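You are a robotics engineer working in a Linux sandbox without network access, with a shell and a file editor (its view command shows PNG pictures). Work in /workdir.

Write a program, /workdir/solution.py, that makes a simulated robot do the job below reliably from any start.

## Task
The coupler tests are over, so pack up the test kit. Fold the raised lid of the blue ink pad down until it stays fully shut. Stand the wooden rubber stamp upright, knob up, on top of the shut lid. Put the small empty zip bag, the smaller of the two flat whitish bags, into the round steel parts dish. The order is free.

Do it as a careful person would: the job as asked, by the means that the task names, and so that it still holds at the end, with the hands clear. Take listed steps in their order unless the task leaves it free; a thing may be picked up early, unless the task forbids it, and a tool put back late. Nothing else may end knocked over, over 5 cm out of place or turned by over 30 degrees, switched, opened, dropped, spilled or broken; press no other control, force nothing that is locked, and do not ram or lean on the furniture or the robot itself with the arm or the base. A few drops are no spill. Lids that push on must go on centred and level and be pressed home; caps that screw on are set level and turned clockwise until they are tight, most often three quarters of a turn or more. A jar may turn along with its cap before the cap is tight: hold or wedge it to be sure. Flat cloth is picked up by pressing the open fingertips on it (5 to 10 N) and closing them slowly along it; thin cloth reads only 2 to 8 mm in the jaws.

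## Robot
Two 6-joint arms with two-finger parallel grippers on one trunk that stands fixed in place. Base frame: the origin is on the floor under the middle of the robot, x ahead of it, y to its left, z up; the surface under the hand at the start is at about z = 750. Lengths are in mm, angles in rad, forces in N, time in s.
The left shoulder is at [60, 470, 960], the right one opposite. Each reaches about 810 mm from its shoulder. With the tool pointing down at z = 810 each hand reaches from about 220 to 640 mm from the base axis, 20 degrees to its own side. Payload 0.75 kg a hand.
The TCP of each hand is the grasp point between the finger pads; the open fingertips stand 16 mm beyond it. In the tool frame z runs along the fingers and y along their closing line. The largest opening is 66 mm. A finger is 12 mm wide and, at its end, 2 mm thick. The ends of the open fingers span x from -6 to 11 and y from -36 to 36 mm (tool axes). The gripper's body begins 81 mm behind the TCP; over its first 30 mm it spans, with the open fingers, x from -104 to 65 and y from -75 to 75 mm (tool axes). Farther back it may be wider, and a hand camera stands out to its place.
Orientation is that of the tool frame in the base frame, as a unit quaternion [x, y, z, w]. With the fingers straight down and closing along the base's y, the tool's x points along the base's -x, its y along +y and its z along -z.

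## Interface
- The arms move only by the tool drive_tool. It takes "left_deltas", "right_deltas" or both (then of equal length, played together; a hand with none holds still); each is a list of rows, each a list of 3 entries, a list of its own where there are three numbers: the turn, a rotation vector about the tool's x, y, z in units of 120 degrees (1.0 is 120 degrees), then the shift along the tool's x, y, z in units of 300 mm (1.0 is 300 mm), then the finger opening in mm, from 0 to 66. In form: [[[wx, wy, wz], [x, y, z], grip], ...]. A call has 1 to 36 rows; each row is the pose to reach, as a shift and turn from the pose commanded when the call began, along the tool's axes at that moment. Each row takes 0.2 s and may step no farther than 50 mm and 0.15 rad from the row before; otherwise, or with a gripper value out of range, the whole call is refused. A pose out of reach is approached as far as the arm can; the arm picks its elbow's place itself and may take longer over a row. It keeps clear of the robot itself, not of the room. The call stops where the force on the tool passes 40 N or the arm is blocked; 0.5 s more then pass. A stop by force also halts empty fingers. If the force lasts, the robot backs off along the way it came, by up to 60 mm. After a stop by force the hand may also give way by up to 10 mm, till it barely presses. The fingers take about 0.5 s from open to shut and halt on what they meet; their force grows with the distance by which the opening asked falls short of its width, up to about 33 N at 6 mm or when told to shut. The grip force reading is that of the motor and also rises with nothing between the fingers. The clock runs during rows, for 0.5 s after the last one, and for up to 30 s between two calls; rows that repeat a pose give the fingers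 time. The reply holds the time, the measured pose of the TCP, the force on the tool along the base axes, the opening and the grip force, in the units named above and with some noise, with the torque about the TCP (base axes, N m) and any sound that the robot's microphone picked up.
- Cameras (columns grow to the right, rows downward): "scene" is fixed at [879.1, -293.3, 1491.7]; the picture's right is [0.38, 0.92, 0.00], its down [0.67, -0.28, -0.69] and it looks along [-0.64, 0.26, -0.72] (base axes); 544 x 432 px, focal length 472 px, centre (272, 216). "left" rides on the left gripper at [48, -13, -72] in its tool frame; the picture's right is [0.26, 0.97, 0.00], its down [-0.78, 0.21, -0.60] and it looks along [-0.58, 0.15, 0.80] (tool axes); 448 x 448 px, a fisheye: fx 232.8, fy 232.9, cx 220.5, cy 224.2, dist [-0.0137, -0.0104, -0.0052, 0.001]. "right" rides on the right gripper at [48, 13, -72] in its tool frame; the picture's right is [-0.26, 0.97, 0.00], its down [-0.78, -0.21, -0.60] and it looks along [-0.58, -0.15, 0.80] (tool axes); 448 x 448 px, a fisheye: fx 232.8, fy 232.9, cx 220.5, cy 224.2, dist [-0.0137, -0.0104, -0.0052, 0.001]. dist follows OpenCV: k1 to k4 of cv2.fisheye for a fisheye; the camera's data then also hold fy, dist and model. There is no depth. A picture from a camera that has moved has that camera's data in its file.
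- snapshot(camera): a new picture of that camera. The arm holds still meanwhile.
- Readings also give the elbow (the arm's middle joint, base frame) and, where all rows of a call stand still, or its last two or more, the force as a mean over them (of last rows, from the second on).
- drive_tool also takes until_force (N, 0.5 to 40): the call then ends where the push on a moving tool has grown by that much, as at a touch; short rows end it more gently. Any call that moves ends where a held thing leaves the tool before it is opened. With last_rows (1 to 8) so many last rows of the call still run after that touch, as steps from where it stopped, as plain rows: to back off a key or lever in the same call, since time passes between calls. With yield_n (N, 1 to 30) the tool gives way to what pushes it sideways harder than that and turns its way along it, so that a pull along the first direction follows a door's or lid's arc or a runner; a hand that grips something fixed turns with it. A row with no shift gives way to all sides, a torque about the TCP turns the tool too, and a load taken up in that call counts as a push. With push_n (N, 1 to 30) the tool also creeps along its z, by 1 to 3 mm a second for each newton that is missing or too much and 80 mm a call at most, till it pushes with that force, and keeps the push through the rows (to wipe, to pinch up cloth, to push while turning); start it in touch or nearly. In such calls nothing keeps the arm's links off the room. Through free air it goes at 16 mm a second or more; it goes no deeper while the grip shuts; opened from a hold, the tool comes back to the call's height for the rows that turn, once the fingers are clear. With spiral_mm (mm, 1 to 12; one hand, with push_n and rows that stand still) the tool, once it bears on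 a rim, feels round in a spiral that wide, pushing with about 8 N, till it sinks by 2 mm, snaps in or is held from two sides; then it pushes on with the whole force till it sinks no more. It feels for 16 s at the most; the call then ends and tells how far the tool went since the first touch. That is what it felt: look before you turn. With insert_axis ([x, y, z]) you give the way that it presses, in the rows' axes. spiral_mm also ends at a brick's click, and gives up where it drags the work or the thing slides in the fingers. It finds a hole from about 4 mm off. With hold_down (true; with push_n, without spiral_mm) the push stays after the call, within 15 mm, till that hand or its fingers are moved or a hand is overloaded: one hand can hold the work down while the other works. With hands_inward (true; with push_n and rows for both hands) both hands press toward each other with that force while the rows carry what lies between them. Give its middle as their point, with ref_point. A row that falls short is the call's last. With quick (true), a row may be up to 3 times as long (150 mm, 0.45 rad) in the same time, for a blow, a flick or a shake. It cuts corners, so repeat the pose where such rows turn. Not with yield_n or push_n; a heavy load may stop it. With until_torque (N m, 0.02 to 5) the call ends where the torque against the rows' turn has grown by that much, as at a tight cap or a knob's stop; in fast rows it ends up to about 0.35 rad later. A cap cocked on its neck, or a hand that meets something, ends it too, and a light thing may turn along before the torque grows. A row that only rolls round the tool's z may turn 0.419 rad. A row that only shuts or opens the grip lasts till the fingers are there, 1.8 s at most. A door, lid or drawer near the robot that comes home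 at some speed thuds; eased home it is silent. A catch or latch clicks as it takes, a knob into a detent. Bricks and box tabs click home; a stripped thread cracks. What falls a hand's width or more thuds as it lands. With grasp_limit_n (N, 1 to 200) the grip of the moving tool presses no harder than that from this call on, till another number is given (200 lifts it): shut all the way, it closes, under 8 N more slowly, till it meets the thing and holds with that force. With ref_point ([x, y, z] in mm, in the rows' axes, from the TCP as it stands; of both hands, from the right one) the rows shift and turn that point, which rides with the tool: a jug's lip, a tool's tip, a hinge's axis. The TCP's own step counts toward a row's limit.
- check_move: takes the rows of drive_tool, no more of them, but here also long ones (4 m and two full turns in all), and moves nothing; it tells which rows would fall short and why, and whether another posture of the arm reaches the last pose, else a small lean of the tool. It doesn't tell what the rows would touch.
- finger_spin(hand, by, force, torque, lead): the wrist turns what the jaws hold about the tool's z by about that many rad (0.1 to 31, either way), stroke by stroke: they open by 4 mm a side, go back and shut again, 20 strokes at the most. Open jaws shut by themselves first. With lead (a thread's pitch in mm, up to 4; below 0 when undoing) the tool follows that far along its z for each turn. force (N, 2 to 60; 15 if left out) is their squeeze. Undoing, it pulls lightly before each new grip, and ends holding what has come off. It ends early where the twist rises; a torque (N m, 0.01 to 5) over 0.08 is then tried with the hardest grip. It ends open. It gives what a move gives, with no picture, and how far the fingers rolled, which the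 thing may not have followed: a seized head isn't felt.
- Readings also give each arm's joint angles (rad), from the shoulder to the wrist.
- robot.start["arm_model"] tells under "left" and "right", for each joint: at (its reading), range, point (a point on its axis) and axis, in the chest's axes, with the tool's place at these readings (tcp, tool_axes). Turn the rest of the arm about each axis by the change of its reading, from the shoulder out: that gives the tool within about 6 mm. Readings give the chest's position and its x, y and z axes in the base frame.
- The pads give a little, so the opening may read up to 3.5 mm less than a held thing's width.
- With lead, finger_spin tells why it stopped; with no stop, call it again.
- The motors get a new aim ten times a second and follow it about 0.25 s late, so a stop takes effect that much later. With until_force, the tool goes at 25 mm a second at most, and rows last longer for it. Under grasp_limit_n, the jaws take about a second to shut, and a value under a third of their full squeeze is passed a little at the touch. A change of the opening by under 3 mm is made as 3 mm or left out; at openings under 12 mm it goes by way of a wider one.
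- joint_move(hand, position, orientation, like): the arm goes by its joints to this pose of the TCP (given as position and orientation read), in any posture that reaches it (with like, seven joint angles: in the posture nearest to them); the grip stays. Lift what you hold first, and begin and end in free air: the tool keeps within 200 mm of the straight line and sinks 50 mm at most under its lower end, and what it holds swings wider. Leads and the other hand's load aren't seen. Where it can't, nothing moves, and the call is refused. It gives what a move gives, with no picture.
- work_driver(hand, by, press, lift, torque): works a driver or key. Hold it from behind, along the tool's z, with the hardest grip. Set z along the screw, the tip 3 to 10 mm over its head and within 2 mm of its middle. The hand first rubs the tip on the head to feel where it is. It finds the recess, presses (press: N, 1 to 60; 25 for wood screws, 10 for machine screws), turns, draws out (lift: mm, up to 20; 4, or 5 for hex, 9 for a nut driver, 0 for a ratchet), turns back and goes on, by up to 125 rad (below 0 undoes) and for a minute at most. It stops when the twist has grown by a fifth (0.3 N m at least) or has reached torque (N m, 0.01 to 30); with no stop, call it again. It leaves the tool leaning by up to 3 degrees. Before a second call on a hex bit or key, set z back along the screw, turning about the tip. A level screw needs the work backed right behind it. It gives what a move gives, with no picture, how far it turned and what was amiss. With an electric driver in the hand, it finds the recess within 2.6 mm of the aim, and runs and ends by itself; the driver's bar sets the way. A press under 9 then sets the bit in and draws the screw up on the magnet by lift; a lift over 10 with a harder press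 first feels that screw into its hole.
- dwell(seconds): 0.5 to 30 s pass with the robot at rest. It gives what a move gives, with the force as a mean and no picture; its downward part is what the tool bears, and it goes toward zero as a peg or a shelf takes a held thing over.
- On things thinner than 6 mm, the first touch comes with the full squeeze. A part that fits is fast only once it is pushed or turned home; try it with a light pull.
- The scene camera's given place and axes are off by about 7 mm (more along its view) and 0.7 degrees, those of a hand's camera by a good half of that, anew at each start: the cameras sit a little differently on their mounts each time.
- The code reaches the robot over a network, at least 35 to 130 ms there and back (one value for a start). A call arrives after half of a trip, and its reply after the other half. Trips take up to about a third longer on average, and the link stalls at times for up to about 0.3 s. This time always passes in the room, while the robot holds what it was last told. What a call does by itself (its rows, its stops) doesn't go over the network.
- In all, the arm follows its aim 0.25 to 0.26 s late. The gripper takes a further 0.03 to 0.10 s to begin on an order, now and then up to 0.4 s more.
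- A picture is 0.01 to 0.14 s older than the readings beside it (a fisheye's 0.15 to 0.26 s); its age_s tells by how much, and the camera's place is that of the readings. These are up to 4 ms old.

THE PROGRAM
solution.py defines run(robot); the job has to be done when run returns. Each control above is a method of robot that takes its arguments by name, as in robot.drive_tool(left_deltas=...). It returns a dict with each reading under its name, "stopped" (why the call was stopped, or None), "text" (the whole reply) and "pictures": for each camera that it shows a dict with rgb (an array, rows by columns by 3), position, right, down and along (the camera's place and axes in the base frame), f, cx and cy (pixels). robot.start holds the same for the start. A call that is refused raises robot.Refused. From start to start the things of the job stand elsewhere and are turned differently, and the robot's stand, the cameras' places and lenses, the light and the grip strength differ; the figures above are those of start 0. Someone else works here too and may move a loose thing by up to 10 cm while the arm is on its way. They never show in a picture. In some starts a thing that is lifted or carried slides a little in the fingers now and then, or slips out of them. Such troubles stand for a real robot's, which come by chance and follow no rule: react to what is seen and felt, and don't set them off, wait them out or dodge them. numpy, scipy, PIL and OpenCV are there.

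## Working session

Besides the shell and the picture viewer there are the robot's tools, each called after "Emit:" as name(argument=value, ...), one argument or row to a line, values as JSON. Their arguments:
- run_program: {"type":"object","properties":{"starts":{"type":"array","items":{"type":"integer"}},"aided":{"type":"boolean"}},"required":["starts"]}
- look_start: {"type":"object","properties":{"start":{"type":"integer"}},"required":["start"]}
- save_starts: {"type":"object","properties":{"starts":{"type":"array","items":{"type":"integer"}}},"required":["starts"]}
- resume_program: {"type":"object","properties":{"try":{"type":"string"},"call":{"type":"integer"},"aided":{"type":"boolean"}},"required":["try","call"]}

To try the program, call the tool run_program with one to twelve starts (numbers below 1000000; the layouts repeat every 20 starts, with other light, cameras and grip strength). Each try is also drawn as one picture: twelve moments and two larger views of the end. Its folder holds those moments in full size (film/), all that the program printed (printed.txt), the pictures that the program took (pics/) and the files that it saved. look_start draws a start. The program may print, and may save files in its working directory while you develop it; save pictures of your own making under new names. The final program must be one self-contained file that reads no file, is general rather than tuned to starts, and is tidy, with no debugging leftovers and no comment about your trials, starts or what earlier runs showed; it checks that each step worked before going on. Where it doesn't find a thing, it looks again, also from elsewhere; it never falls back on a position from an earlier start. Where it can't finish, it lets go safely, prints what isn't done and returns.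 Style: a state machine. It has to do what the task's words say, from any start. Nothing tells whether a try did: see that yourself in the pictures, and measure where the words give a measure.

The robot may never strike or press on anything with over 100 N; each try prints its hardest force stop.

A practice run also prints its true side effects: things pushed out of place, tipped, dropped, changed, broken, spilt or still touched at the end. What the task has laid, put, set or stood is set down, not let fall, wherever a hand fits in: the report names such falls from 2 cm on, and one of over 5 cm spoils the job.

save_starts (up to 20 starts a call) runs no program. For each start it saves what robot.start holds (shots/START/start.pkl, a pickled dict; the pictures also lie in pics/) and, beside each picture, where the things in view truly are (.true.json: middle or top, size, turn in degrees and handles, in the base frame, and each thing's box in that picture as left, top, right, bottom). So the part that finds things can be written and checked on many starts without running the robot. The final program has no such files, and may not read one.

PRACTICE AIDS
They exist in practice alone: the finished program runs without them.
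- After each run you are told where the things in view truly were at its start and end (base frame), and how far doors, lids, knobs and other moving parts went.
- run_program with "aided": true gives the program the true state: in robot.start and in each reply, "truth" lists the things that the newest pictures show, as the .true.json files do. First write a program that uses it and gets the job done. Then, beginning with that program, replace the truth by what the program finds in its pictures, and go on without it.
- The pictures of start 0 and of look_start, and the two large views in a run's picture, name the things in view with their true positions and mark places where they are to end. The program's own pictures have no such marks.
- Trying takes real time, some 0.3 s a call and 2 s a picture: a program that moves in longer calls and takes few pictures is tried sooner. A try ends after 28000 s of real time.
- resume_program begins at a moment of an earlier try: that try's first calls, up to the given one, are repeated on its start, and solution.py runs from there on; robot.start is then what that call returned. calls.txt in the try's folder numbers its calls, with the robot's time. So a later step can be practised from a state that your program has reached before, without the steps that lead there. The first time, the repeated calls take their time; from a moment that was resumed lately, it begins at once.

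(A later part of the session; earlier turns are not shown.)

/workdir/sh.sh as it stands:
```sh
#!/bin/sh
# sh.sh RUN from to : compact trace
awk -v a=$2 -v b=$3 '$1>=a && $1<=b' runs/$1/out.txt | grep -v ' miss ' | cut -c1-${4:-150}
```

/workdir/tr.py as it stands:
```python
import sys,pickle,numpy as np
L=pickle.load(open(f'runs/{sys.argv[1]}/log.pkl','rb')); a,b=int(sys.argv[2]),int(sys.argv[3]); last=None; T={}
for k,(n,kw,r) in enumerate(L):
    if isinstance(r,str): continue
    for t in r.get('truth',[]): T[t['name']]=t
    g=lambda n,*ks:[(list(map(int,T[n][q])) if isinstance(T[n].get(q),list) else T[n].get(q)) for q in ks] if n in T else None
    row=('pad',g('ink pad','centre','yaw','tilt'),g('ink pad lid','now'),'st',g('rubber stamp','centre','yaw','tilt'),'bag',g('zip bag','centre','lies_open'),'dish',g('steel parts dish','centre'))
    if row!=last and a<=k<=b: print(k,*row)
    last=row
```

Emit:
run_program(
  starts=[100,101,102,103,104,105,106,107,108,109],
)

```text
start 100: the program ran to its end; ended at 178 s after 103 calls; force stops 0; side effects: none; picture: runs/030_start100/film.png
truly, at the start (base frame, mm): ink pad lid middle [336.0, 201.0, 790.0], turned to 110.5 degrees (shut 0.0, open 178.0); rubber stamp middle [278.0, -85.0, 788.0], turned -59.0 degrees; ink pad middle [281.0, 193.0, 757.0], turned -82.0 degrees; zip bag middle [613.0, -102.0, 754.0], its own corners [[586.0, -79.0, 753.0], [594.0, -131.0, 754.0], [639.0, -124.0, 754.0], [632.0, -73.0, 753.0]], 100% lying open; dish top [267.0, -262.0, 764.0], turned -137.0 degrees; sprue offcut middle [253.0, -259.0, 765.0], turned -102.0 degrees; sprue offcut middle [282.0, -264.0, 765.0], turned -117.0 degrees; steel parts dish middle [267.0, -262.0, 771.0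], turned -137.0 degrees; black height gauge middle [529.0, -39.0, 763.0], turned -154.0 degrees; tweezers middle [503.0, 234.0, 757.0], turned -58.0 degrees; tweezers leg middle [505.0, 239.0, 757.0], turned to -0.0 degrees (shut 0.0, open 5.0); scratched height gauge middle [545.0, 19.0, 759.0], turned 180.0 degrees; studded height gauge middle [566.0, -16.0, 759.0], turned -82.0 degrees; whisker coupler middle [565.0, 41.0, 760.0], turned 95.0 degrees; grey height gauge middle [586.0, 26.0, 760.0], turned -53.0 degrees; plain shank coupler middle [595.0, -8.0, 755.0], turned 84.0 degrees
truly, at the end (base frame, mm): ink pad lid middle [280.0, 192.0, 766.0], turned to -0.0 degrees (shut 0.0, open 178.0); rubber stamp middle [278.0, 194.0, 806.0], turned -40.0 degrees; ink pad middle [280.0, 192.0, 757.0], turned -82.0 degrees; zip bag middle [262.0, -260.0, 773.0], its own corners [[245.0, -253.0, 765.0], [251.0, -283.0, 786.0], [280.0, -267.0, 767.0], [274.0, -234.0, 775.0]], 44% lying open; dish top [267.0, -262.0, 764.0], turned -137.0 degrees; sprue offcut middle [282.0, -264.0, 765.0], turned -117.0 degrees; steel parts dish middle [267.0, -262.0, 771.0], turned -137.0 degrees; model shunter middle [510.0, -535.0, 794.0], turned -90.0 degrees; sprue offcut middle [253.0, -259.0, 765.0], turned -102.0 degrees; tweezers middle [503.0, 234.0, 757.0], turned -58.0 degrees; speed knob middle [621.0, -562.0, 818.0], turned to 0.0 degrees (shut 0.0, open 270.0); tweezers leg middle [505.0, 239.0, 757.0], turned to -0.0 degrees (shut 0.0, open 5.0); open wagon middle [510.0, -720.0, 785.0], turned -90.0 degrees; direction slider middle [601.0, -640.0, 815.0], slid to 18.0 (shut 0.0, open 18.0); cross screwdriver middle [620.0, 410.0, 765.0], turned -4.0 degrees; leaflet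 bag middle [580.0, -270.0, 753.0], its own corners [[541.0, -229.0, 753.0], [536.0, -306.0, 753.0], [619.0, -312.0, 753.0], [624.0, -234.0, 753.0]], 100% lying open
truly, parts that move: ink pad lid turns from 0 (shut) to 178 (open) degrees: 110.5 at the start, -0 to 110.5 on the way, -0 at the end; tweezers leg turns from 0 (shut) to 5 (open) degrees: -0 at the start, -0 to -0 on the way, -0 at the end; speed knob turns from 0 (shut) to 270 (open) degrees: 0 at the start, 0 to 0 on the way, 0 at the end; keyboard second alt key slides from 0 (shut) to 4 (open) mm: -0 at the start, -0 to -0 on the way, -0 at the end; model shunter axle turns from 0 (shut) to 360 (open) degrees: 0 at the start, 0 to 0 on the way, 0 at the end; model shunter axle turns from 0 (shut) to 360 (open) degrees: 0 at the start, 0 to 0 on the way, 0 at the end; direction slider slides from 0 (shut) to 18 (open) mm: 18 at the start, 18 to 18 on the way, 18 at the end
Done.

start 101: the program ran to its end; ended at 198 s after 118 calls; force stops 0; side effects: none; picture: runs/030_start101/film.png
truly, at the start (base frame, mm): ink pad lid middle [290.0, -45.0, 790.0], turned to 110.5 degrees (shut 0.0, open 178.0); rubber stamp middle [382.0, -148.0, 788.0], turned 171.0 degrees; ink pad middle [286.0, 10.0, 757.0], turned -176.0 degrees; zip bag middle [663.0, -152.0, 754.0], its own corners [[636.0, -129.0, 753.0], [644.0, -181.0, 754.0], [689.0, -174.0, 754.0], [682.0, -123.0, 753.0]], 100% lying open; dish top [401.0, -377.0, 764.0], turned 56.0 degrees; sprue offcut middle [385.0, -379.0, 765.0], turned 76.0 degrees; steel parts dish middle [401.0, -377.0, 771.0], turned 56.0 degrees; sprue offcut middle [415.0, -377.0, 765.0], turned 91.0 degrees; tweezers middle [553.0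, 184.0, 757.0], turned -58.0 degrees; tweezers leg middle [555.0, 189.0, 757.0], turned to -0.0 degrees (shut 0.0, open 5.0); scratched height gauge middle [595.0, -31.0, 759.0], turned 180.0 degrees; black height gauge middle [579.0, -89.0, 763.0], turned -154.0 degrees; studded height gauge middle [616.0, -66.0, 759.0], turned -82.0 degrees; leaflet bag middle [630.0, -320.0, 753.0], its own corners [[590.0, -279.0, 753.0], [586.0, -356.0, 753.0], [669.0, -362.0, 753.0], [674.0, -284.0, 753.0]], 100% lying open; grey height gauge middle [636.0, -24.0, 760.0], turned -53.0 degrees; brown height gauge middle [670.0, -21.0, 761.0], turned 0.0 degrees
truly, at the end (base frame, mm): ink pad lid middle [287.0, 9.0, 766.0], turned to -0.0 degrees (shut 0.0, open 178.0); rubber stamp middle [285.0, 10.0, 806.0], turned -169.0 degrees; ink pad middle [287.0, 9.0, 757.0], turned -177.0 degrees; zip bag middle [398.0, -378.0, 770.0], its own corners [[390.0, -354.0, 764.0], [375.0, -397.0, 769.0], [416.0, -395.0, 764.0], [419.0, -361.0, 775.0]], 63% lying open; dish top [401.0, -377.0, 764.0], turned 56.0 degrees; steel parts dish middle [401.0, -377.0, 771.0], turned 56.0 degrees; model shunter middle [560.0, -585.0, 794.0], turned -90.0 degrees; tweezers middle [553.0, 184.0, 757.0], turned -58.0 degrees
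truly, parts that move: ink pad lid turns from 0 (shut) to 178 (open) degrees: 110.5 at the start, -0 to 110.5 on the way, -0 at the end; tweezers leg turns from 0 (shut) to 5 (open) degrees: -0 at the start, -0 to -0 on the way, -0 at the end; keyboard second alt key slides from 0 (shut) to 4 (open) mm: -0 at the start, -0 to -0 on the way, -0 at the end; keyboard fn key slides from 0 (shut) to 4 (open) mm: -0 at the start, -0 to -0 on the way, -0 at the end; keyboard menu key slides from 0 (shut) to 4 (open) mm: -0 at the start, -0 to -0 on the way, -0 at the end; keyboard forward arrow key slides from 0 (shut) to 4 (open) mm: -0 at the start, -0 to -0 on the way, -0 at the end; keyboard down arrow key slides from 0 (shut) to 4 (open) mm: -0 at the start, -0 to -0 on the way, -0 at the end; keyboard back arrow key slides from 0 (shut) to 4 (open) mm: -0 at the start, -0 to -0 on the way, -0 at the end
Done.

start 102: the program ran to its end; ended at 185 s after 110 calls; force stops 0; side effects: none; picture: runs/030_start102/film.png
truly, at the start (base frame, mm): ink pad lid middle [309.0, 148.0, 790.0], turned to 110.5 degrees (shut 0.0, open 178.0); rubber stamp middle [304.0, -24.0, 788.0], turned 71.0 degrees; ink pad middle [258.0, 169.0, 757.0], turned -112.0 degrees; zip bag middle [613.0, -102.0, 754.0], its own corners [[586.0, -79.0, 753.0], [594.0, -131.0, 754.0], [639.0, -124.0, 754.0], [632.0, -73.0, 753.0]], 100% lying open; dish top [322.0, -215.0, 764.0], turned -120.0 degrees; tweezers middle [503.0, 234.0, 757.0], turned -58.0 degrees; tweezers leg middle [505.0, 239.0, 757.0], turned to -0.0 degrees (shut 0.0, open 5.0); cross screwdriver middle [620.0, 410.0, 765.0], turned -4.0 degrees; steel parts dish middle [322.0, -215.0,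 771.0], turned -120.0 degrees; pencil middle [660.0, 375.0, 754.0], turned 1.0 degrees; small screwdriver middle [540.0, 555.0, 754.0], turned 28.0 degrees; art brush middle [630.0, 480.0, 755.0], turned 7.0 degrees; black height gauge middle [529.0, -39.0, 763.0], turned -154.0 degrees; trip pin coupler middle [552.0, -33.0, 756.0], turned 93.0 degrees; scratched height gauge middle [545.0, 19.0, 759.0], turned 180.0 degrees; blister pack middle [643.0, 119.0, 756.0], turned -96.0 degrees
truly, at the end (base frame, mm): ink pad lid middle [258.0, 168.0, 766.0], turned to -0.0 degrees (shut 0.0, open 178.0); rubber stamp middle [257.0, 170.0, 806.0], turned 79.0 degrees; ink pad middle [258.0, 168.0, 757.0], turned -112.0 degrees; zip bag middle [322.0, -212.0, 770.0], its own corners [[304.0, -198.0, 765.0], [305.0, -235.0, 775.0], [339.0, -227.0, 764.0], [336.0, -186.0, 769.0]], 59% lying open; dish top [322.0, -215.0, 764.0], turned -120.0 degrees; model shunter middle [510.0, -535.0, 794.0], turned -90.0 degrees; sprue offcut middle [308.0, -216.0, 765.0], turned -85.0 degrees; steel parts dish middle [322.0, -215.0, 771.0], turned -120.0 degrees; sprue offcut middle [342.0, -213.0, 765.0], turned -90.0 degrees; small screwdriver middle [540.0, 555.0, 754.0], turned 28.0 degrees; tweezers middle [503.0, 234.0, 757.0], turned -58.0 degrees; speed knob middle [621.0, -562.0, 818.0], turned to 0.0 degrees (shut 0.0, open 270.0); open wagon middle [510.0, -720.0, 785.0], turned -90.0 degrees; direction slider middle [601.0, -640.0, 815.0], slid to 18.0 (shut 0.0, open 18.0); cross screwdriver middle [620.0, 410.0, 765.0], turned -4.0 degrees; leaflet bag middle [580.0, -270.0, 753.0], its own corners [[541.0, -229.0, 753.0], [536.0, -306.0, 753.0], [619.0, -312.0, 753.0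], [624.0, -234.0, 753.0]], 100% lying open
truly, parts that move: ink pad lid turns from 0 (shut) to 178 (open) degrees: 110.5 at the start, -0 to 110.5 on the way, -0 at the end; tweezers leg turns from 0 (shut) to 5 (open) degrees: -0 at the start, -0 to -0 on the way, -0 at the end; model shunter axle turns from 0 (shut) to 360 (open) degrees: 0 at the start, 0 to 0 on the way, 0 at the end; speed knob turns from 0 (shut) to 270 (open) degrees: 0 at the start, 0 to 0 on the way, 0 at the end; keyboard second alt key slides from 0 (shut) to 4 (open) mm: -0 at the start, -0 to -0 on the way, -0 at the end; keyboard fn key slides from 0 (shut) to 4 (open) mm: -0 at the start, -0 to -0 on the way, -0 at the end; keyboard menu key slides from 0 (shut) to 4 (open) mm: -0 at the start, -0 to -0 on the way, -0 at the end; keyboard second ctrl key slides from 0 (shut) to 4 (open) mm: -0 at the start, -0 to -0 on the way, -0 at the end
Done.

start 103: the program ran to its end; ended at 191 s after 106 calls; force stops 0; side effects: none; picture: runs/030_start103/film.png
truly, at the start (base frame, mm): ink pad lid middle [347.0, 109.0, 790.0], turned to 110.5 degrees (shut 0.0, open 178.0); rubber stamp middle [379.0, -139.0, 788.0], turned 62.0 degrees; ink pad middle [341.0, 54.0, 757.0], turned -6.0 degrees; zip bag middle [663.0, -152.0, 754.0], its own corners [[636.0, -129.0, 753.0], [644.0, -181.0, 754.0], [689.0, -174.0, 754.0], [682.0, -123.0, 753.0]], 100% lying open; dish top [313.0, -397.0, 764.0], turned -51.0 degrees; sprue offcut middle [316.0, -382.0, 765.0], turned -31.0 degrees; steel parts dish middle [313.0, -397.0, 771.0], turned -51.0 degrees; sprue offcut middle [309.0, -411.0, 765.0], turned -16.0 degrees; black height gauge middle [579.0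, -89.0, 763.0], turned -154.0 degrees; studded height gauge middle [616.0, -66.0, 759.0], turned -82.0 degrees; scratched height gauge middle [595.0, -31.0, 759.0], turned 180.0 degrees; leaflet bag middle [630.0, -320.0, 753.0], its own corners [[590.0, -279.0, 753.0], [586.0, -356.0, 753.0], [669.0, -362.0, 753.0], [674.0, -284.0, 753.0]], 100% lying open; grey height gauge middle [636.0, -24.0, 760.0], turned -53.0 degrees; brown height gauge middle [670.0, -21.0, 761.0], turned 0.0 degrees; coupler sprue middle [682.0, -56.0, 756.0], turned -65.0 degrees; tweezers middle [553.0, 184.0, 757.0], turned -58.0 degrees
truly, at the end (base frame, mm): ink pad lid middle [343.0, 51.0, 766.0], turned to -0.0 degrees (shut 0.0, open 178.0); rubber stamp middle [342.0, 52.0, 806.0], turned 78.0 degrees; ink pad middle [343.0, 51.0, 757.0], turned -6.0 degrees; zip bag middle [306.0, -395.0, 771.0], its own corners [[286.0, -381.0, 764.0], [287.0, -417.0, 772.0], [321.0, -411.0, 764.0], [323.0, -372.0, 771.0]], 61% lying open; dish top [313.0, -397.0, 764.0], turned -51.0 degrees; steel parts dish middle [313.0, -397.0, 771.0], turned -51.0 degrees; model shunter middle [560.0, -585.0, 794.0], turned -90.0 degrees; tweezers middle [553.0, 184.0, 757.0], turned -58.0 degrees
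truly, parts that move: ink pad lid turns from 0 (shut) to 178 (open) degrees: 110.5 at the start, -0 to 110.5 on the way, -0 at the end; tweezers leg turns from 0 (shut) to 5 (open) degrees: -0 at the start, -0 to -0 on the way, -0 at the end; keyboard second alt key slides from 0 (shut) to 4 (open) mm: -0 at the start, -0 to -0 on the way, -0 at the end; speed knob turns from 0 (shut) to 270 (open) degrees: 0 at the start, 0 to 0 on the way, 0 at the end; direction slider slides from 0 (shut) to 18 (open) mm: 18 at the start, 18 to 18 on the way, 18 at the end; keyboard forward arrow key slides from 0 (shut) to 4 (open) mm: -0 at the start, -0 to -0 on the way, -0 at the end; keyboard down arrow key slides from 0 (shut) to 4 (open) mm: -0 at the start, -0 to -0 on the way, -0 at the end; open wagon axle turns from 0 (shut) to 360 (open) degrees: -0 at the start, -0 to -0 on the way, -0 at the end
Done.

start 104: the program ran to its end; ended at 193 s after 109 calls; force stops 0; side effects: none; picture: runs/030_start104/film.png
truly, at the start (base frame, mm): ink pad lid middle [460.0, 75.0, 790.0], turned to 110.5 degrees (shut 0.0, open 178.0); rubber stamp middle [301.0, -40.0, 788.0], turned 118.0 degrees; ink pad middle [410.0, 98.0, 757.0], turned -114.0 degrees; zip bag middle [663.0, -152.0, 754.0], its own corners [[636.0, -129.0, 753.0], [644.0, -181.0, 754.0], [689.0, -174.0, 754.0], [682.0, -123.0, 753.0]], 100% lying open; dish top [401.0, -304.0, 764.0], turned 5.0 degrees; steel parts dish middle [401.0, -304.0, 771.0], turned 5.0 degrees; tweezers middle [553.0, 184.0, 757.0], turned -58.0 degrees; tweezers leg middle [555.0, 189.0, 757.0], turned to -0.0 degrees (shut 0.0, open 5.0); black height gauge middle [579.0, -89.0, 763.0],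 turned -154.0 degrees; studded height gauge middle [616.0, -66.0, 759.0], turned -82.0 degrees; scratched height gauge middle [595.0, -31.0, 759.0], turned 180.0 degrees; leaflet bag middle [630.0, -320.0, 753.0], its own corners [[590.0, -279.0, 753.0], [586.0, -356.0, 753.0], [669.0, -362.0, 753.0], [674.0, -284.0, 753.0]], 100% lying open; grey height gauge middle [636.0, -24.0, 760.0], turned -53.0 degrees; blister pack middle [693.0, 69.0, 756.0], turned -96.0 degrees; cross screwdriver middle [670.0, 360.0, 765.0], turned -4.0 degrees; brown height gauge middle [670.0, -21.0, 761.0], turned 0.0 degrees
truly, at the end (base frame, mm): ink pad lid middle [411.0, 96.0, 766.0], turned to -0.0 degrees (shut 0.0, open 178.0); rubber stamp middle [410.0, 97.0, 806.0], turned 136.0 degrees; ink pad middle [411.0, 96.0, 757.0], turned -114.0 degrees; zip bag middle [396.0, -303.0, 770.0], its own corners [[376.0, -285.0, 769.0], [373.0, -319.0, 768.0], [411.0, -320.0, 764.0], [414.0, -281.0, 768.0]], 64% lying open; dish top [401.0, -304.0, 764.0], turned 5.0 degrees; steel parts dish middle [401.0, -304.0, 771.0], turned 5.0 degrees; model shunter middle [560.0, -585.0, 794.0], turned -90.0 degrees
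truly, parts that move: ink pad lid turns from 0 (shut) to 178 (open) degrees: 110.5 at the start, -0 to 110.5 on the way, -0 at the end; tweezers leg turns from 0 (shut) to 5 (open) degrees: -0 at the start, -0 to -0 on the way, -0 at the end; keyboard second alt key slides from 0 (shut) to 4 (open) mm: -0 at the start, -0 to -0 on the way, -0 at the end; keyboard fn key slides from 0 (shut) to 4 (open) mm: -0 at the start, -0 to -0 on the way, -0 at the end; model shunter axle turns from 0 (shut) to 360 (open) degrees: 0 at the start, 0 to 0 on the way, 0 at the end; model shunter axle turns from 0 (shut) to 360 (open) degrees: 0 at the start, 0 to 0 on the way, 0 at the end; keyboard back arrow key slides from 0 (shut) to 4 (open) mm: -0 at the start, -0 to -0 on the way, -0 at the end; keyboard forward arrow key slides from 0 (shut) to 4 (open) mm: -0 at the start, -0 to -0 on the way, -0 at the end
Done.

start 105: the program ran to its end; ended at 193 s after 112 calls; force stops 0; side effects: none; picture: runs/030_start105/film.png
truly, at the start (base frame, mm): ink pad lid middle [286.0, 18.0, 790.0], turned to 110.5 degrees (shut 0.0, open 178.0); rubber stamp middle [332.0, -5.0, 788.0], turned 164.0 degrees; ink pad middle [277.0, 73.0, 757.0], turned -171.0 degrees; zip bag middle [663.0, -152.0, 754.0], its own corners [[636.0, -129.0, 753.0], [644.0, -181.0, 754.0], [689.0, -174.0, 754.0], [682.0, -123.0, 753.0]], 100% lying open; dish top [336.0, -299.0, 764.0], turned 138.0 degrees; sprue offcut middle [338.0, -285.0, 765.0], turned 173.0 degrees; steel parts dish middle [336.0, -299.0, 771.0], turned 138.0 degrees; sprue offcut middle [335.0, -315.0, 765.0], turned 158.0 degrees; black height gauge middle [579.0, -89.0, 763.0], turned -154.0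 degrees; tweezers middle [553.0, 184.0, 757.0], turned -58.0 degrees; tweezers leg middle [555.0, 189.0, 757.0], turned to -0.0 degrees (shut 0.0, open 5.0); studded height gauge middle [616.0, -66.0, 759.0], turned -82.0 degrees; scratched height gauge middle [595.0, -31.0, 759.0], turned 180.0 degrees; grey height gauge middle [636.0, -24.0, 760.0], turned -53.0 degrees; leaflet bag middle [630.0, -320.0, 753.0], its own corners [[590.0, -279.0, 753.0], [586.0, -356.0, 753.0], [669.0, -362.0, 753.0], [674.0, -284.0, 753.0]], 100% lying open; brown height gauge middle [670.0, -21.0, 761.0], turned 0.0 degrees
truly, at the end (base frame, mm): ink pad lid middle [278.0, 71.0, 766.0], turned to -0.0 degrees (shut 0.0, open 178.0); rubber stamp middle [276.0, 72.0, 806.0], turned 163.0 degrees; ink pad middle [278.0, 71.0, 757.0], turned -171.0 degrees; zip bag middle [335.0, -298.0, 771.0], its own corners [[314.0, -286.0, 766.0], [318.0, -319.0, 774.0], [350.0, -316.0, 764.0], [348.0, -271.0, 768.0]], 61% lying open; dish top [336.0, -299.0, 764.0], turned 138.0 degrees; steel parts dish middle [336.0, -299.0, 771.0], turned 138.0 degrees; model shunter middle [560.0, -585.0, 794.0], turned -90.0 degrees
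truly, parts that move: ink pad lid turns from 0 (shut) to 178 (open) degrees: 110.5 at the start, 0 to 110.5 on the way, -0 at the end; tweezers leg turns from 0 (shut) to 5 (open) degrees: -0 at the start, -0 to -0 on the way, -0 at the end; keyboard second alt key slides from 0 (shut) to 4 (open) mm: -0 at the start, -0 to -0 on the way, -0 at the end; model shunter axle turns from 0 (shut) to 360 (open) degrees: 0 at the start, 0 to 0 on the way, 0 at the end; model shunter axle turns from 0 (shut) to 360 (open) degrees: 0 at the start, 0 to 0 on the way, 0 at the end; model shunter axle turns from 0 (shut) to 360 (open) degrees: 0 at the start, 0 to 0 on the way, 0 at the end
Done.

start 106: the program ran to its end; ended at 201 s after 114 calls; force stops 0; side effects: none; picture: runs/030_start106/film.png
truly, at the start (base frame, mm): ink pad lid middle [306.0, 89.0, 790.0], turned to 110.5 degrees (shut 0.0, open 178.0); rubber stamp middle [395.0, -157.0, 788.0], turned -90.0 degrees; ink pad middle [356.0, 66.0, 757.0], turned 66.0 degrees; zip bag middle [613.0, -152.0, 754.0], its own corners [[586.0, -129.0, 753.0], [594.0, -181.0, 754.0], [639.0, -174.0, 754.0], [632.0, -123.0, 753.0]], 100% lying open; dish top [290.0, -342.0, 764.0], turned 128.0 degrees; tweezers middle [503.0, 184.0, 757.0], turned -58.0 degrees; tweezers leg middle [505.0, 189.0, 757.0], turned to -0.0 degrees (shut 0.0, open 5.0); sprue offcut middle [295.0, -328.0, 765.0], turned 163.0 degrees; scratched height gauge middle [545.0, -31.0, 759.0], turned 180.0 degrees; steel parts dish middle [290.0, -342.0, 771.0], turned 128.0 degrees; black height gauge middle [529.0, -89.0, 763.0], turned -154.0 degrees; grey height gauge middle [586.0, -24.0, 760.0], turned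 -53.0 degrees; studded height gauge middle [566.0, -66.0, 759.0], turned -82.0 degrees; brown height gauge middle [620.0, -21.0, 761.0], turned 0.0 degrees; blister pack middle [643.0, 69.0, 756.0], turned -96.0 degrees; coupler sprue middle [632.0, -56.0, 756.0], turned -65.0 degrees
truly, at the end (base frame, mm): ink pad lid middle [357.0, 2.0, 766.0], turned to -0.0 degrees (shut 0.0, open 178.0); rubber stamp middle [356.0, 2.0, 806.0], turned -74.0 degrees; ink pad middle [357.0, 2.0, 757.0], turned 51.0 degrees; zip bag middle [287.0, -338.0, 772.0], its own corners [[274.0, -320.0, 764.0], [271.0, -364.0, 772.0], [308.0, -347.0, 764.0], [302.0, -315.0, 779.0]], 59% lying open; dish top [290.0, -342.0, 764.0], turned 128.0 degrees; steel parts dish middle [290.0, -342.0, 771.0], turned 128.0 degrees; sprue offcut middle [295.0, -328.0, 765.0], turned 162.0 degrees; model shunter middle [510.0, -585.0, 794.0], turned -90.0 degrees; speed knob middle [621.0, -612.0, 818.0], turned to 0.0 degrees (shut 0.0, open 270.0); leaflet bag middle [580.0, -320.0, 753.0], its own corners [[540.0, -279.0, 753.0], [536.0, -356.0, 753.0], [619.0, -362.0, 753.0], [624.0, -284.0, 753.0]], 100% lying open; tweezers middle [503.0, 184.0, 757.0], turned -58.0 degrees; direction slider middle [601.0, -690.0, 815.0], slid to 18.0 (shut 0.0, open 18.0); open wagon middle [510.0, -770.0, 785.0], turned -90.0 degrees; tweezers leg middle [505.0, 189.0, 757.0], turned to -0.0 degrees (shut 0.0, open 5.0)
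truly, parts that move: ink pad lid turns from 0 (shut) to 178 (open) degrees: 110.5 at the start, -0 to 111.7 on the way, -0 at the end; tweezers leg turns from 0 (shut) to 5 (open) degrees: -0 at the start, -0 to -0 on the way, -0 at the end; speed knob turns from 0 (shut) to 270 (open) degrees: 0 at the start, 0 to 0 on the way, 0 at the end; keyboard second alt key slides from 0 (shut) to 4 (open) mm: -0 at the start, -0 to -0 on the way, -0 at the end; model shunter axle turns from 0 (shut) to 360 (open) degrees: 0 at the start, 0 to 0 on the way, 0 at the end; model shunter axle turns from 0 (shut) to 360 (open) degrees: 0 at the start, 0 to 0 on the way, 0 at the end; model shunter axle turns from 0 (shut) to 360 (open) degrees: 0 at the start, 0 to 0 on the way, 0 at the end; direction slider slides from 0 (shut) to 18 (open) mm: 18 at the start, 18 to 18 on the way, 18 at the end
reach_lid: the ink pad has moved
Done.

start 107: the program ran to its end; ended at 184 s after 104 calls; force stops 0; side effects: none; picture: runs/030_start107/film.png
truly, at the start (base frame, mm): ink pad lid middle [367.0, 90.0, 790.0], turned to 110.5 degrees (shut 0.0, open 178.0); rubber stamp middle [267.0, -60.0, 788.0], turned -166.0 degrees; ink pad middle [336.0, 136.0, 757.0], turned -146.0 degrees; zip bag middle [613.0, -102.0, 754.0], its own corners [[586.0, -79.0, 753.0], [594.0, -131.0, 754.0], [639.0, -124.0, 754.0], [632.0, -73.0, 753.0]], 100% lying open; dish top [322.0, -231.0, 764.0], turned -111.0 degrees; sprue offcut middle [337.0, -226.0, 765.0], turned -91.0 degrees; steel parts dish middle [322.0, -231.0, 771.0], turned -111.0 degrees; sprue offcut middle [308.0, -234.0, 765.0], turned -76.0 degrees; tweezers middle [503.0, 234.0, 757.0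], turned -58.0 degrees; tweezers leg middle [505.0, 239.0, 757.0], turned to -0.0 degrees (shut 0.0, open 5.0); black height gauge middle [529.0, -39.0, 763.0], turned -154.0 degrees; scratched height gauge middle [545.0, 19.0, 759.0], turned 180.0 degrees; studded height gauge middle [566.0, -16.0, 759.0], turned -82.0 degrees; grey height gauge middle [586.0, 26.0, 760.0], turned -53.0 degrees; brown height gauge middle [620.0, 29.0, 761.0], turned 0.0 degrees; leaflet bag middle [580.0, -270.0, 753.0], its own corners [[541.0, -229.0, 753.0], [536.0, -306.0, 753.0], [619.0, -312.0, 753.0], [624.0, -234.0, 753.0]], 100% lying open
truly, at the end (base frame, mm): ink pad lid middle [337.0, 135.0, 766.0], turned to -0.0 degrees (shut 0.0, open 178.0); rubber stamp middle [335.0, 134.0, 806.0], turned -148.0 degrees; ink pad middle [337.0, 135.0, 757.0], turned -146.0 degrees; zip bag middle [320.0, -230.0, 770.0], its own corners [[307.0, -211.0, 764.0], [302.0, -256.0, 768.0], [341.0, -240.0, 764.0], [334.0, -207.0, 777.0]], 62% lying open; dish top [322.0, -231.0, 764.0], turned -111.0 degrees; model shunter middle [510.0, -535.0, 794.0], turned -90.0 degrees; sprue offcut middle [308.0, -234.0, 765.0], turned -75.0 degrees; steel parts dish middle [322.0, -231.0, 771.0], turned -111.0 degrees; tweezers middle [503.0, 234.0, 757.0], turned -58.0 degrees; speed knob middle [621.0, -562.0, 818.0], turned to 0.0 degrees (shut 0.0, open 270.0); open wagon middle [510.0, -720.0, 785.0], turned -90.0 degrees; tweezers leg middle [505.0, 239.0, 757.0], turned to -0.0 degrees (shut 0.0, open 5.0); direction slider middle [601.0, -640.0, 815.0], slid to 18.0 (shut 0.0, open 18.0); cross screwdriver middle [620.0, 410.0, 765.0], turned -4.0 degrees; leaflet bag middle [580.0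, -270.0, 753.0], its own corners [[541.0, -229.0, 753.0], [536.0, -306.0, 753.0], [619.0, -312.0, 753.0], [624.0, -234.0, 753.0]], 100% lying open; art brush middle [630.0, 480.0, 755.0], turned 7.0 degrees
truly, parts that move: ink pad lid turns from 0 (shut) to 178 (open) degrees: 110.5 at the start, -0 to 110.5 on the way, -0 at the end; tweezers leg turns from 0 (shut) to 5 (open) degrees: -0 at the start, -0 to -0 on the way, -0 at the end; speed knob turns from 0 (shut) to 270 (open) degrees: 0 at the start, 0 to 0 on the way, 0 at the end; keyboard second alt key slides from 0 (shut) to 4 (open) mm: -0 at the start, -0 to -0 on the way, -0 at the end; keyboard fn key slides from 0 (shut) to 4 (open) mm: -0 at the start, -0 to -0 on the way, -0 at the end; keyboard menu key slides from 0 (shut) to 4 (open) mm: -0 at the start, -0 to -0 on the way, -0 at the end; model shunter axle turns from 0 (shut) to 360 (open) degrees: 0 at the start, 0 to 0 on the way, 0 at the end; direction slider slides from 0 (shut) to 18 (open) mm: 18 at the start, 18 to 18 on the way, 18 at the end
Done.

start 108: the program ran to its end; ended at 234 s after 121 calls; force stops 0; side effects: none; picture: runs/030_start108/film.png
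truly, at the start (base frame, mm): ink pad lid middle [258.0, 222.0, 790.0], turned to 110.5 degrees (shut 0.0, open 178.0); rubber stamp middle [309.0, -108.0, 788.0], turned -66.0 degrees; ink pad middle [295.0, 181.0, 757.0], turned 42.0 degrees; zip bag middle [613.0, -152.0, 754.0], its own corners [[586.0, -129.0, 753.0], [594.0, -181.0, 754.0], [639.0, -174.0, 754.0], [632.0, -123.0, 753.0]], 100% lying open; dish top [299.0, -399.0, 764.0], turned 73.0 degrees; black height gauge middle [529.0, -89.0, 763.0], turned -154.0 degrees; studded height gauge middle [566.0, -66.0, 759.0], turned -82.0 degrees; sprue offcut middle [313.0, -395.0, 765.0], turned 108.0 degrees; tweezers middle [503.0, 184.0, 757.0], turned -58.0 degrees; tweezers leg middle [505.0, 189.0, 757.0], turned to -0.0 degrees (shut 0.0, open 5.0); steel parts dish middle [299.0, -399.0, 771.0], turned 73.0 degrees; grey height gauge middle [586.0, -24.0, 760.0], turned -53.0 degrees; sprue offcut middle [285.0, -405.0, 765.0], turned 93.0 degrees; leaflet bag middle [580.0, -320.0, 753.0], its own corners [[540.0, -279.0, 753.0], [536.0, -356.0, 753.0], [619.0, -362.0, 753.0], [624.0, -284.0, 753.0]], 100% lying open; brown height gauge middle [620.0, -21.0, 761.0], turned 0.0 degrees; coupler sprue middle [632.0, -56.0, 756.0], turned -65.0 degrees
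truly, at the end (base frame, mm): ink pad lid middle [319.0, 125.0, 766.0], turned to -0.0 degrees (shut 0.0, open 178.0); rubber stamp middle [319.0, 122.0, 806.0], turned -51.0 degrees; zip bag middle [296.0, -397.0, 770.0], its own corners [[277.0, -383.0, 764.0], [276.0, -417.0, 773.0], [311.0, -413.0, 764.0], [313.0, -374.0, 769.0]], 58% lying open; dish top [299.0, -399.0, 764.0], turned 73.0 degrees; steel parts dish middle [299.0, -399.0, 771.0], turned 73.0 degrees; model shunter middle [510.0, -585.0, 794.0], turned -90.0 degrees; speed knob middle [621.0, -612.0, 818.0], turned to 0.0 degrees (shut 0.0, open 270.0); leaflet bag middle [580.0, -320.0, 753.0], its own corners [[540.0, -279.0, 753.0], [536.0, -356.0, 753.0], [619.0, -362.0, 753.0], [624.0, -284.0, 753.0]], 100% lying open; tweezers middle [503.0, 184.0, 757.0], turned -58.0 degrees; cross screwdriver middle [620.0, 360.0, 765.0], turned -4.0 degrees; tweezers leg middle [505.0, 189.0, 757.0], turned to -0.0 degrees (shut 0.0, open 5.0); art brush middle [630.0, 430.0, 755.0], turned 7.0 degrees
truly, parts that move: ink pad lid turns from 0 (shut) to 178 (open) degrees: 110.5 at the start, -0 to 112.2 on the way, -0 at the end; tweezers leg turns from 0 (shut) to 5 (open) degrees: -0 at the start, -0 to -0 on the way, -0 at the end; speed knob turns from 0 (shut) to 270 (open) degrees: 0 at the start, 0 to 0 on the way, 0 at the end; keyboard second alt key slides from 0 (shut) to 4 (open) mm: -0 at the start, -0 to -0 on the way, -0 at the end; keyboard fn key slides from 0 (shut) to 4 (open) mm: -0 at the start, -0 to -0 on the way, -0 at the end; keyboard forward arrow key slides from 0 (shut) to 4 (open) mm: -0 at the start, -0 to -0 on the way, -0 at the end; open wagon axle turns from 0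 (shut) to 360 (open) degrees: -0 at the start, -0 to -0 on the way, -0 at the end; direction slider slides from 0 (shut) to 18 (open) mm: 18 at the start, 18 to 18 on the way, 18 at the end
reach_lid: the ink pad is not in sight
reach_lid: the ink pad has moved
Done.

start 109: the program ran to its end; ended at 203 s after 119 calls; force stops 0; side effects: none; picture: runs/030_start109/film.png
truly, at the start (base frame, mm): ink pad lid middle [257.0, -166.0, 790.0], turned to 110.5 degrees (shut 0.0, open 178.0); rubber stamp middle [334.0, -5.0, 788.0], turned -75.0 degrees; ink pad middle [247.0, -112.0, 757.0], turned -170.0 degrees; zip bag middle [613.0, -202.0, 754.0], its own corners [[586.0, -179.0, 753.0], [594.0, -231.0, 754.0], [639.0, -224.0, 754.0], [632.0, -172.0, 753.0]], 100% lying open; dish top [271.0, -295.0, 764.0], turned -87.0 degrees; sprue offcut middle [259.0, -304.0, 765.0], turned -52.0 degrees; sprue offcut middle [283.0, -284.0, 765.0], turned -67.0 degrees; steel parts dish middle [271.0, -295.0, 771.0], turned -87.0 degrees; tweezers middle [503.0, 134.0, 757.0], turned -58.0 degrees; tweezers leg middle [505.0, 139.0, 757.0], turned to -0.0 degrees (shut 0.0, open 5.0); leaflet bag middle [580.0, -370.0, 753.0], its own corners [[541.0, -328.0, 753.0], [536.0, -406.0, 753.0], [619.0, -412.0, 753.0], [624.0, -334.0, 753.0]], 100% lying open; model shunter middle [510.0, -635.0, 794.0], turned -90.0 degrees; scratched height gauge middle [545.0, -81.0, 759.0], turned 180.0 degrees; black height gauge middle [529.0, -138.0, 763.0], turned -154.0 degrees; coupler box middle [583.0, -46.0, 754.0], turned -132.0 degrees; studded height gauge middle [566.0, -116.0, 759.0], turned -82.0 degrees
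truly, at the end (base frame, mm): ink pad lid middle [267.0, -58.0, 766.0], turned to -0.0 degrees (shut 0.0, open 178.0); rubber stamp middle [266.0, -58.0, 806.0], turned -70.0 degrees; ink pad middle [266.0, -58.0, 757.0], turned 179.0 degrees; zip bag middle [269.0, -293.0, 770.0], its own corners [[250.0, -276.0, 764.0], [256.0, -320.0, 768.0], [293.0, -300.0, 764.0], [285.0, -271.0, 768.0]], 63% lying open; dish top [271.0, -295.0, 764.0], turned -87.0 degrees; sprue offcut middle [259.0, -304.0, 765.0], turned -52.0 degrees; steel parts dish middle [271.0, -295.0, 771.0], turned -87.0 degrees; sprue offcut middle [282.0, -284.0, 765.0], turned -67.0 degrees; model shunter middle [510.0, -635.0, 794.0], turned -90.0 degrees; small screwdriver middle [540.0, 455.0, 754.0], turned 28.0 degrees; leaflet bag middle [580.0, -370.0, 753.0], its own corners [[541.0, -328.0, 753.0], [536.0, -406.0, 753.0], [619.0, -412.0, 753.0], [624.0, -334.0, 753.0]], 100% lying open; test card middle [300.0, 800.0, 750.0], turned -84.0 degrees; speed knob middle [621.0, -662.0, 818.0], turned to 0.0 degrees (shut 0.0, open 270.0); cross screwdriver middle [620.0, 310.0, 765.0], turned -4.0 degrees
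truly, parts that move: ink pad lid turns from 0 (shut) to 178 (open) degrees: 110.5 at the start, -0 to 112.1 on the way, -0 at the end; tweezers leg turns from 0 (shut) to 5 (open) degrees: -0 at the start, -0 to -0 on the way, -0 at the end; keyboard second alt key slides from 0 (shut) to 4 (open) mm: -0 at the start, -0 to -0 on the way, -0 at the end; keyboard fn key slides from 0 (shut) to 4 (open) mm: -0 at the start, -0 to -0 on the way, -0 at the end; keyboard menu key slides from 0 (shut) to 4 (open) mm: -0 at the start, -0 to -0 on the way, -0 at the end; keyboard space key slides from 0 (shut) to 4 (open) mm: -0 at the start, -0 to -0 on the way, -0 at the end; keyboard dot key slides from 0 (shut) to 4 (open) mm: -0 at the start, -0 to -0 on the way, -0 at the end; keyboard comma key slides from 0 (shut) to 4 (open) mm: -0 at the start, -0 to -0 on the way, -0 at the end
fold_lid: the ink pad has moved
Done.
```

View /workdir/runs/030_start108/film.png

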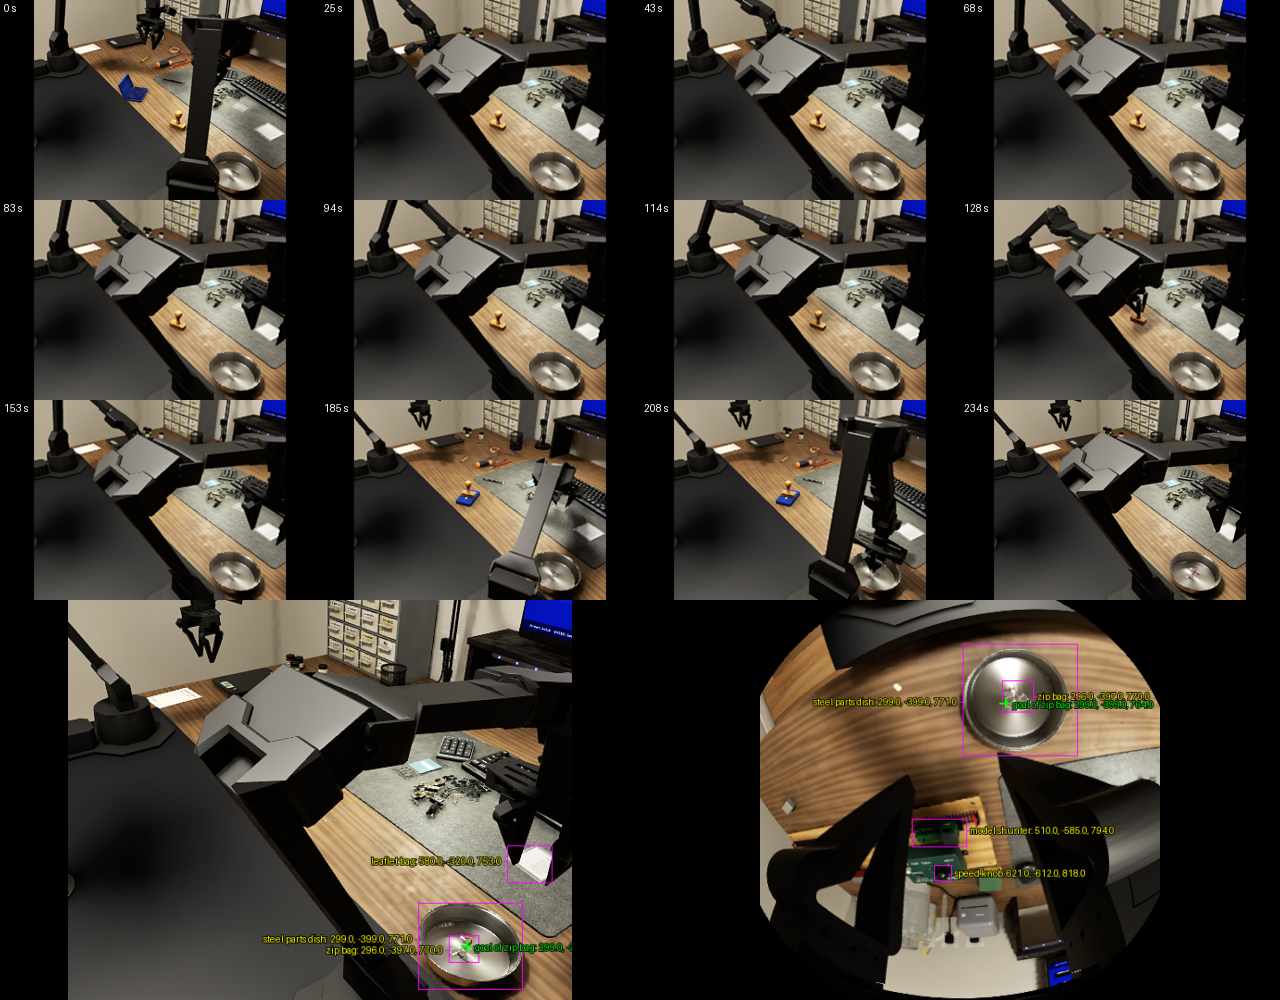

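View /workdir/runs/030_start109/film.png

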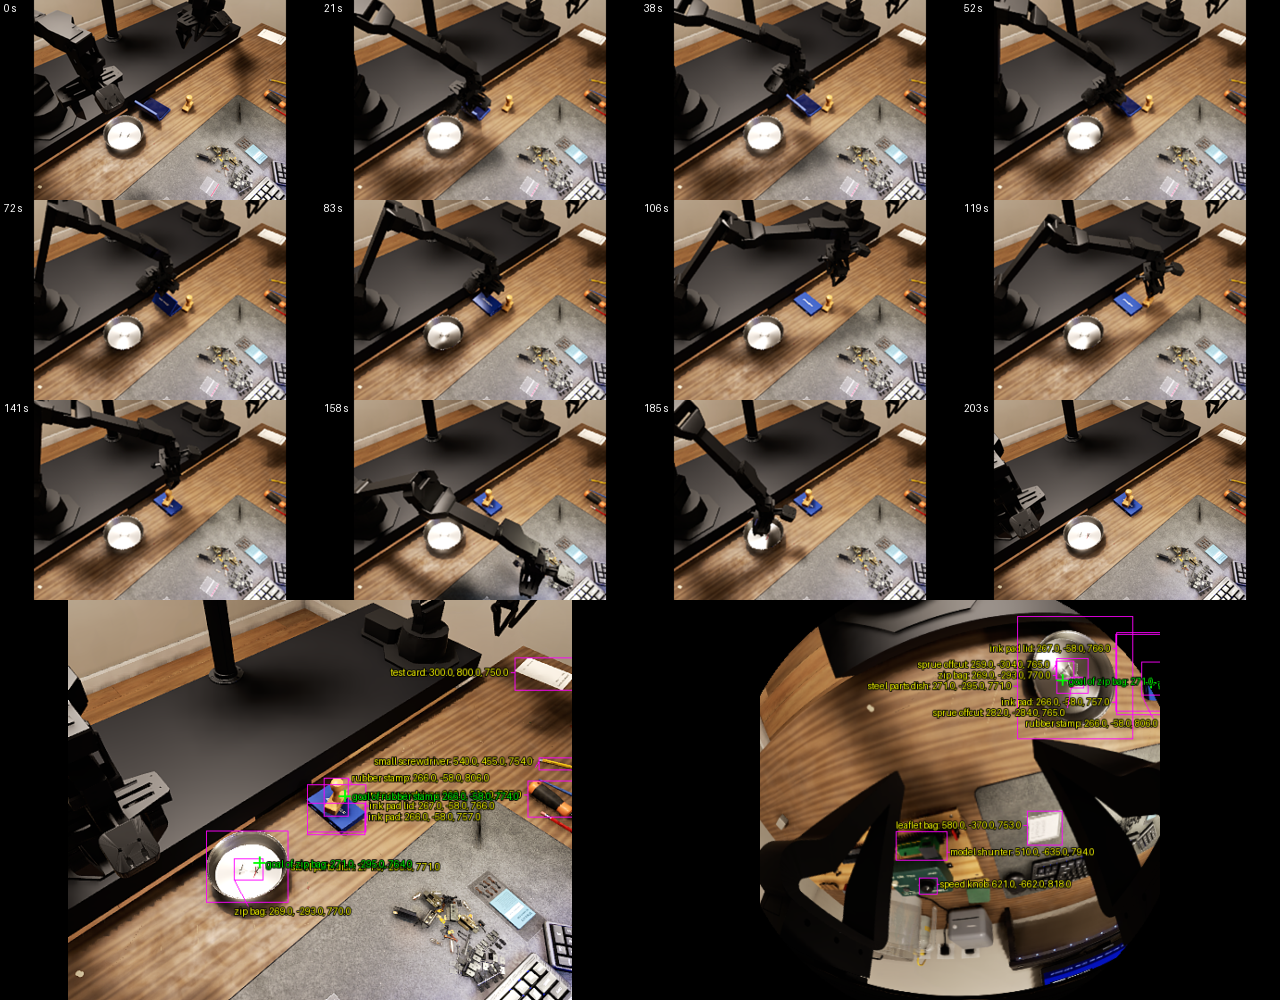

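```bash
cd /workdir; cp solution.py solution_v5_10of10.py; ls runs/030_start109; head -40 runs/030_start109/calls.txt | cut -c1-200; ls -d runs/*start28
```

```text
calls.txt
film
film.png
pics
printed.txt
solution.py
1 11.2 s drive_tool
2 15.5 s drive_tool
3 15.6 s snapshot
4 20.9 s drive_tool
5 21.1 s snapshot
6 24.6 s drive_tool
7 24.8 s snapshot
8 26.6 s drive_tool
9 28.3 s drive_tool
10 29.9 s drive_tool
11 31.6 s drive_tool
12 33.0 s drive_tool
13 33.2 s snapshot
14 38.3 s drive_tool
15 40.6 s drive_tool
16 40.7 s snapshot
17 45.8 s drive_tool
18 46.0 s snapshot
19 48.8 s drive_tool
20 50.2 s drive_tool
21 50.3 s snapshot
22 52.3 s drive_tool
23 54.0 s drive_tool
24 55.6 s drive_tool
25 57.1 s drive_tool
26 58.7 s drive_tool
27 58.8 s snapshot
28 60.6 s drive_tool
29 62.2 s drive_tool
30 63.7 s drive_tool
31 65.3 s drive_tool
32 65.5 s snapshot
33 67.0 s drive_tool
34 68.5 s drive_tool
35 69.9 s drive_tool
36 71.5 s drive_tool
37 71.8 s snapshot
38 73.6 s drive_tool
39 75.4 s drive_tool
40 77.1 s drive_tool
runs/014_start28
runs/016_start28
runs/017_start28
runs/018_start28
runs/019_start28
runs/020_start28
```

```bash
cd /workdir; for r in 014 016 020; do echo == $r; python3 tr.py ${r}_start28 0 200 | cut -c1-120 | head -12; done; ./sh.sh 020_start28 1 16 | cut -c1-160; head -16 runs/020_start28/calls.txt
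```

```text
== 014
0 pad [[295, 181, 757], 42.0, 0] [110.5] st [[309, -108, 788], -66.0, 0] bag [[613, -152, 754], 1.0] dish [[299, -399, 7
6 pad [[311, 92, 757], 24.0, 0] [113.7] st [[309, -108, 788], -66.0, 0] bag [[613, -152, 754], 1.0] dish [[299, -399, 77
19 pad [[311, 91, 757], 24.0, 0] [111.7] st [[309, -108, 788], -66.0, 0] bag [[613, -152, 754], 1.0] dish [[299, -399, 7
20 pad [[311, 91, 757], 24.0, 0] [109.9] st [[309, -108, 788], -66.0, 0] bag [[613, -152, 754], 1.0] dish [[299, -399, 7
21 pad [[311, 90, 757], 23.0, 0] [104.4] st [[309, -108, 788], -66.0, 0] bag [[613, -152, 754], 1.0] dish [[299, -399, 7
22 pad [[311, 90, 757], 23.0, 0] [101.9] st [[309, -108, 788], -66.0, 0] bag [[613, -152, 754], 1.0] dish [[299, -399, 7
24 pad [[312, 90, 757], 23.0, 0] [95.1] st [[309, -108, 788], -66.0, 0] bag [[613, -152, 754], 1.0] dish [[299, -399, 77
25 pad [[312, 90, 757], 23.0, 0] [92.9] st [[309, -108, 788], -66.0, 0] bag [[613, -152, 754], 1.0] dish [[299, -399, 77
26 pad [[312, 90, 757], 23.0, 0] [84.7] st [[309, -108, 788], -66.0, 0] bag [[613, -152, 754], 1.0] dish [[299, -399, 77
27 pad [[312, 90, 757], 23.0, 0] [80.9] st [[309, -108, 788], -66.0, 0] bag [[613, -152, 754], 1.0] dish [[299, -399, 77
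29 pad [[312, 90, 757], 23.0, 0] [74.6] st [[309, -108, 788], -66.0, 0] bag [[613, -152, 754], 1.0] dish [[299, -399, 77
30 pad [[312, 90, 757], 23.0, 0] [69.8] st [[309, -108, 788], -66.0, 0] bag [[613, -152, 754], 1.0] dish [[299, -399, 77
== 016
0 pad [[295, 181, 757], 42.0, 0] [110.5] st [[309, -108, 788], -66.0, 0] bag [[613, -152, 754], 1.0] dish [[299, -399, 7
6 pad [[297, 116, 757], 24.0, 0] [112.4] st [[309, -108, 788], -66.0, 0] bag [[613, -152, 754], 1.0] dish [[299, -399, 7
7 pad [[297, 106, 757], 22.0, 0] [112.4] st [[309, -108, 788], -66.0, 0] bag [[613, -152, 754], 1.0] dish [[299, -399, 7
8 pad [[297, 106, 757], 23.0, 0] [112.4] st [[309, -108, 788], -66.0, 0] bag [[613, -152, 754], 1.0] dish [[299, -399, 7
19 pad [[297, 105, 757], 22.0, 0] [110.5] st [[309, -108, 788], -66.0, 0] bag [[613, -152, 754], 1.0] dish [[299, -399, 
20 pad [[297, 105, 757], 22.0, 0] [108.7] st [[309, -108, 788], -66.0, 0] bag [[613, -152, 754], 1.0] dish [[299, -399, 
21 pad [[297, 105, 757], 22.0, 0] [103.4] st [[309, -108, 788], -66.0, 0] bag [[613, -152, 754], 1.0] dish [[299, -399, 
22 pad [[297, 105, 757], 22.0, 0] [98.5] st [[309, -108, 788], -66.0, 0] bag [[613, -152, 754], 1.0] dish [[299, -399, 7
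24 pad [[297, 105, 757], 22.0, 0] [94.9] st [[309, -108, 788], -66.0, 0] bag [[613, -152, 754], 1.0] dish [[299, -399, 7
25 pad [[297, 105, 757], 22.0, 0] [91.3] st [[309, -108, 788], -66.0, 0] bag [[613, -152, 754], 1.0] dish [[299, -399, 7
26 pad [[297, 105, 757], 22.0, 0] [83.1] st [[309, -108, 788], -66.0, 0] bag [[613, -152, 754], 1.0] dish [[299, -399, 7
27 pad [[298, 105, 757], 22.0, 0] [80.0] st [[309, -108, 788], -66.0, 0] bag [[613, -152, 754], 1.0] dish [[299, -399, 7
== 020
1 10.3 s drive_tool
2 17.3 s drive_tool
3 17.4 s snapshot
4 24.4 s drive_tool
5 24.5 s snapshot
6 27.2 s drive_tool
7 27.3 s snapshot
8 31.1 s drive_tool
9 33.3 s drive_tool
10 33.4 s snapshot
11 42.1 s drive_tool
12 45.3 s drive_tool
13 45.4 s snapshot
14 52.7 s drive_tool
15 52.7 s snapshot
16 55.5 s drive_toolTraceback (most recent call last):
  File "/workdir/tr.py", line 2, in <module>
    L=pickle.load(open(f'runs/{sys.argv[1]}/log.pkl','rb')); a,b=int(sys.argv[2]),int(sys.argv[3]); last=None; T={}
                  ~~~~^^^^^^^^^^^^^^^^^^^^^^^^^^^^^^^^^^^^
FileNotFoundError: [Errno 2] No such file or directory: 'runs/020_start28/log.pkl'
awk: fatal: cannot open file `runs/020_start28/out.txt' for reading: No such file or directory
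```

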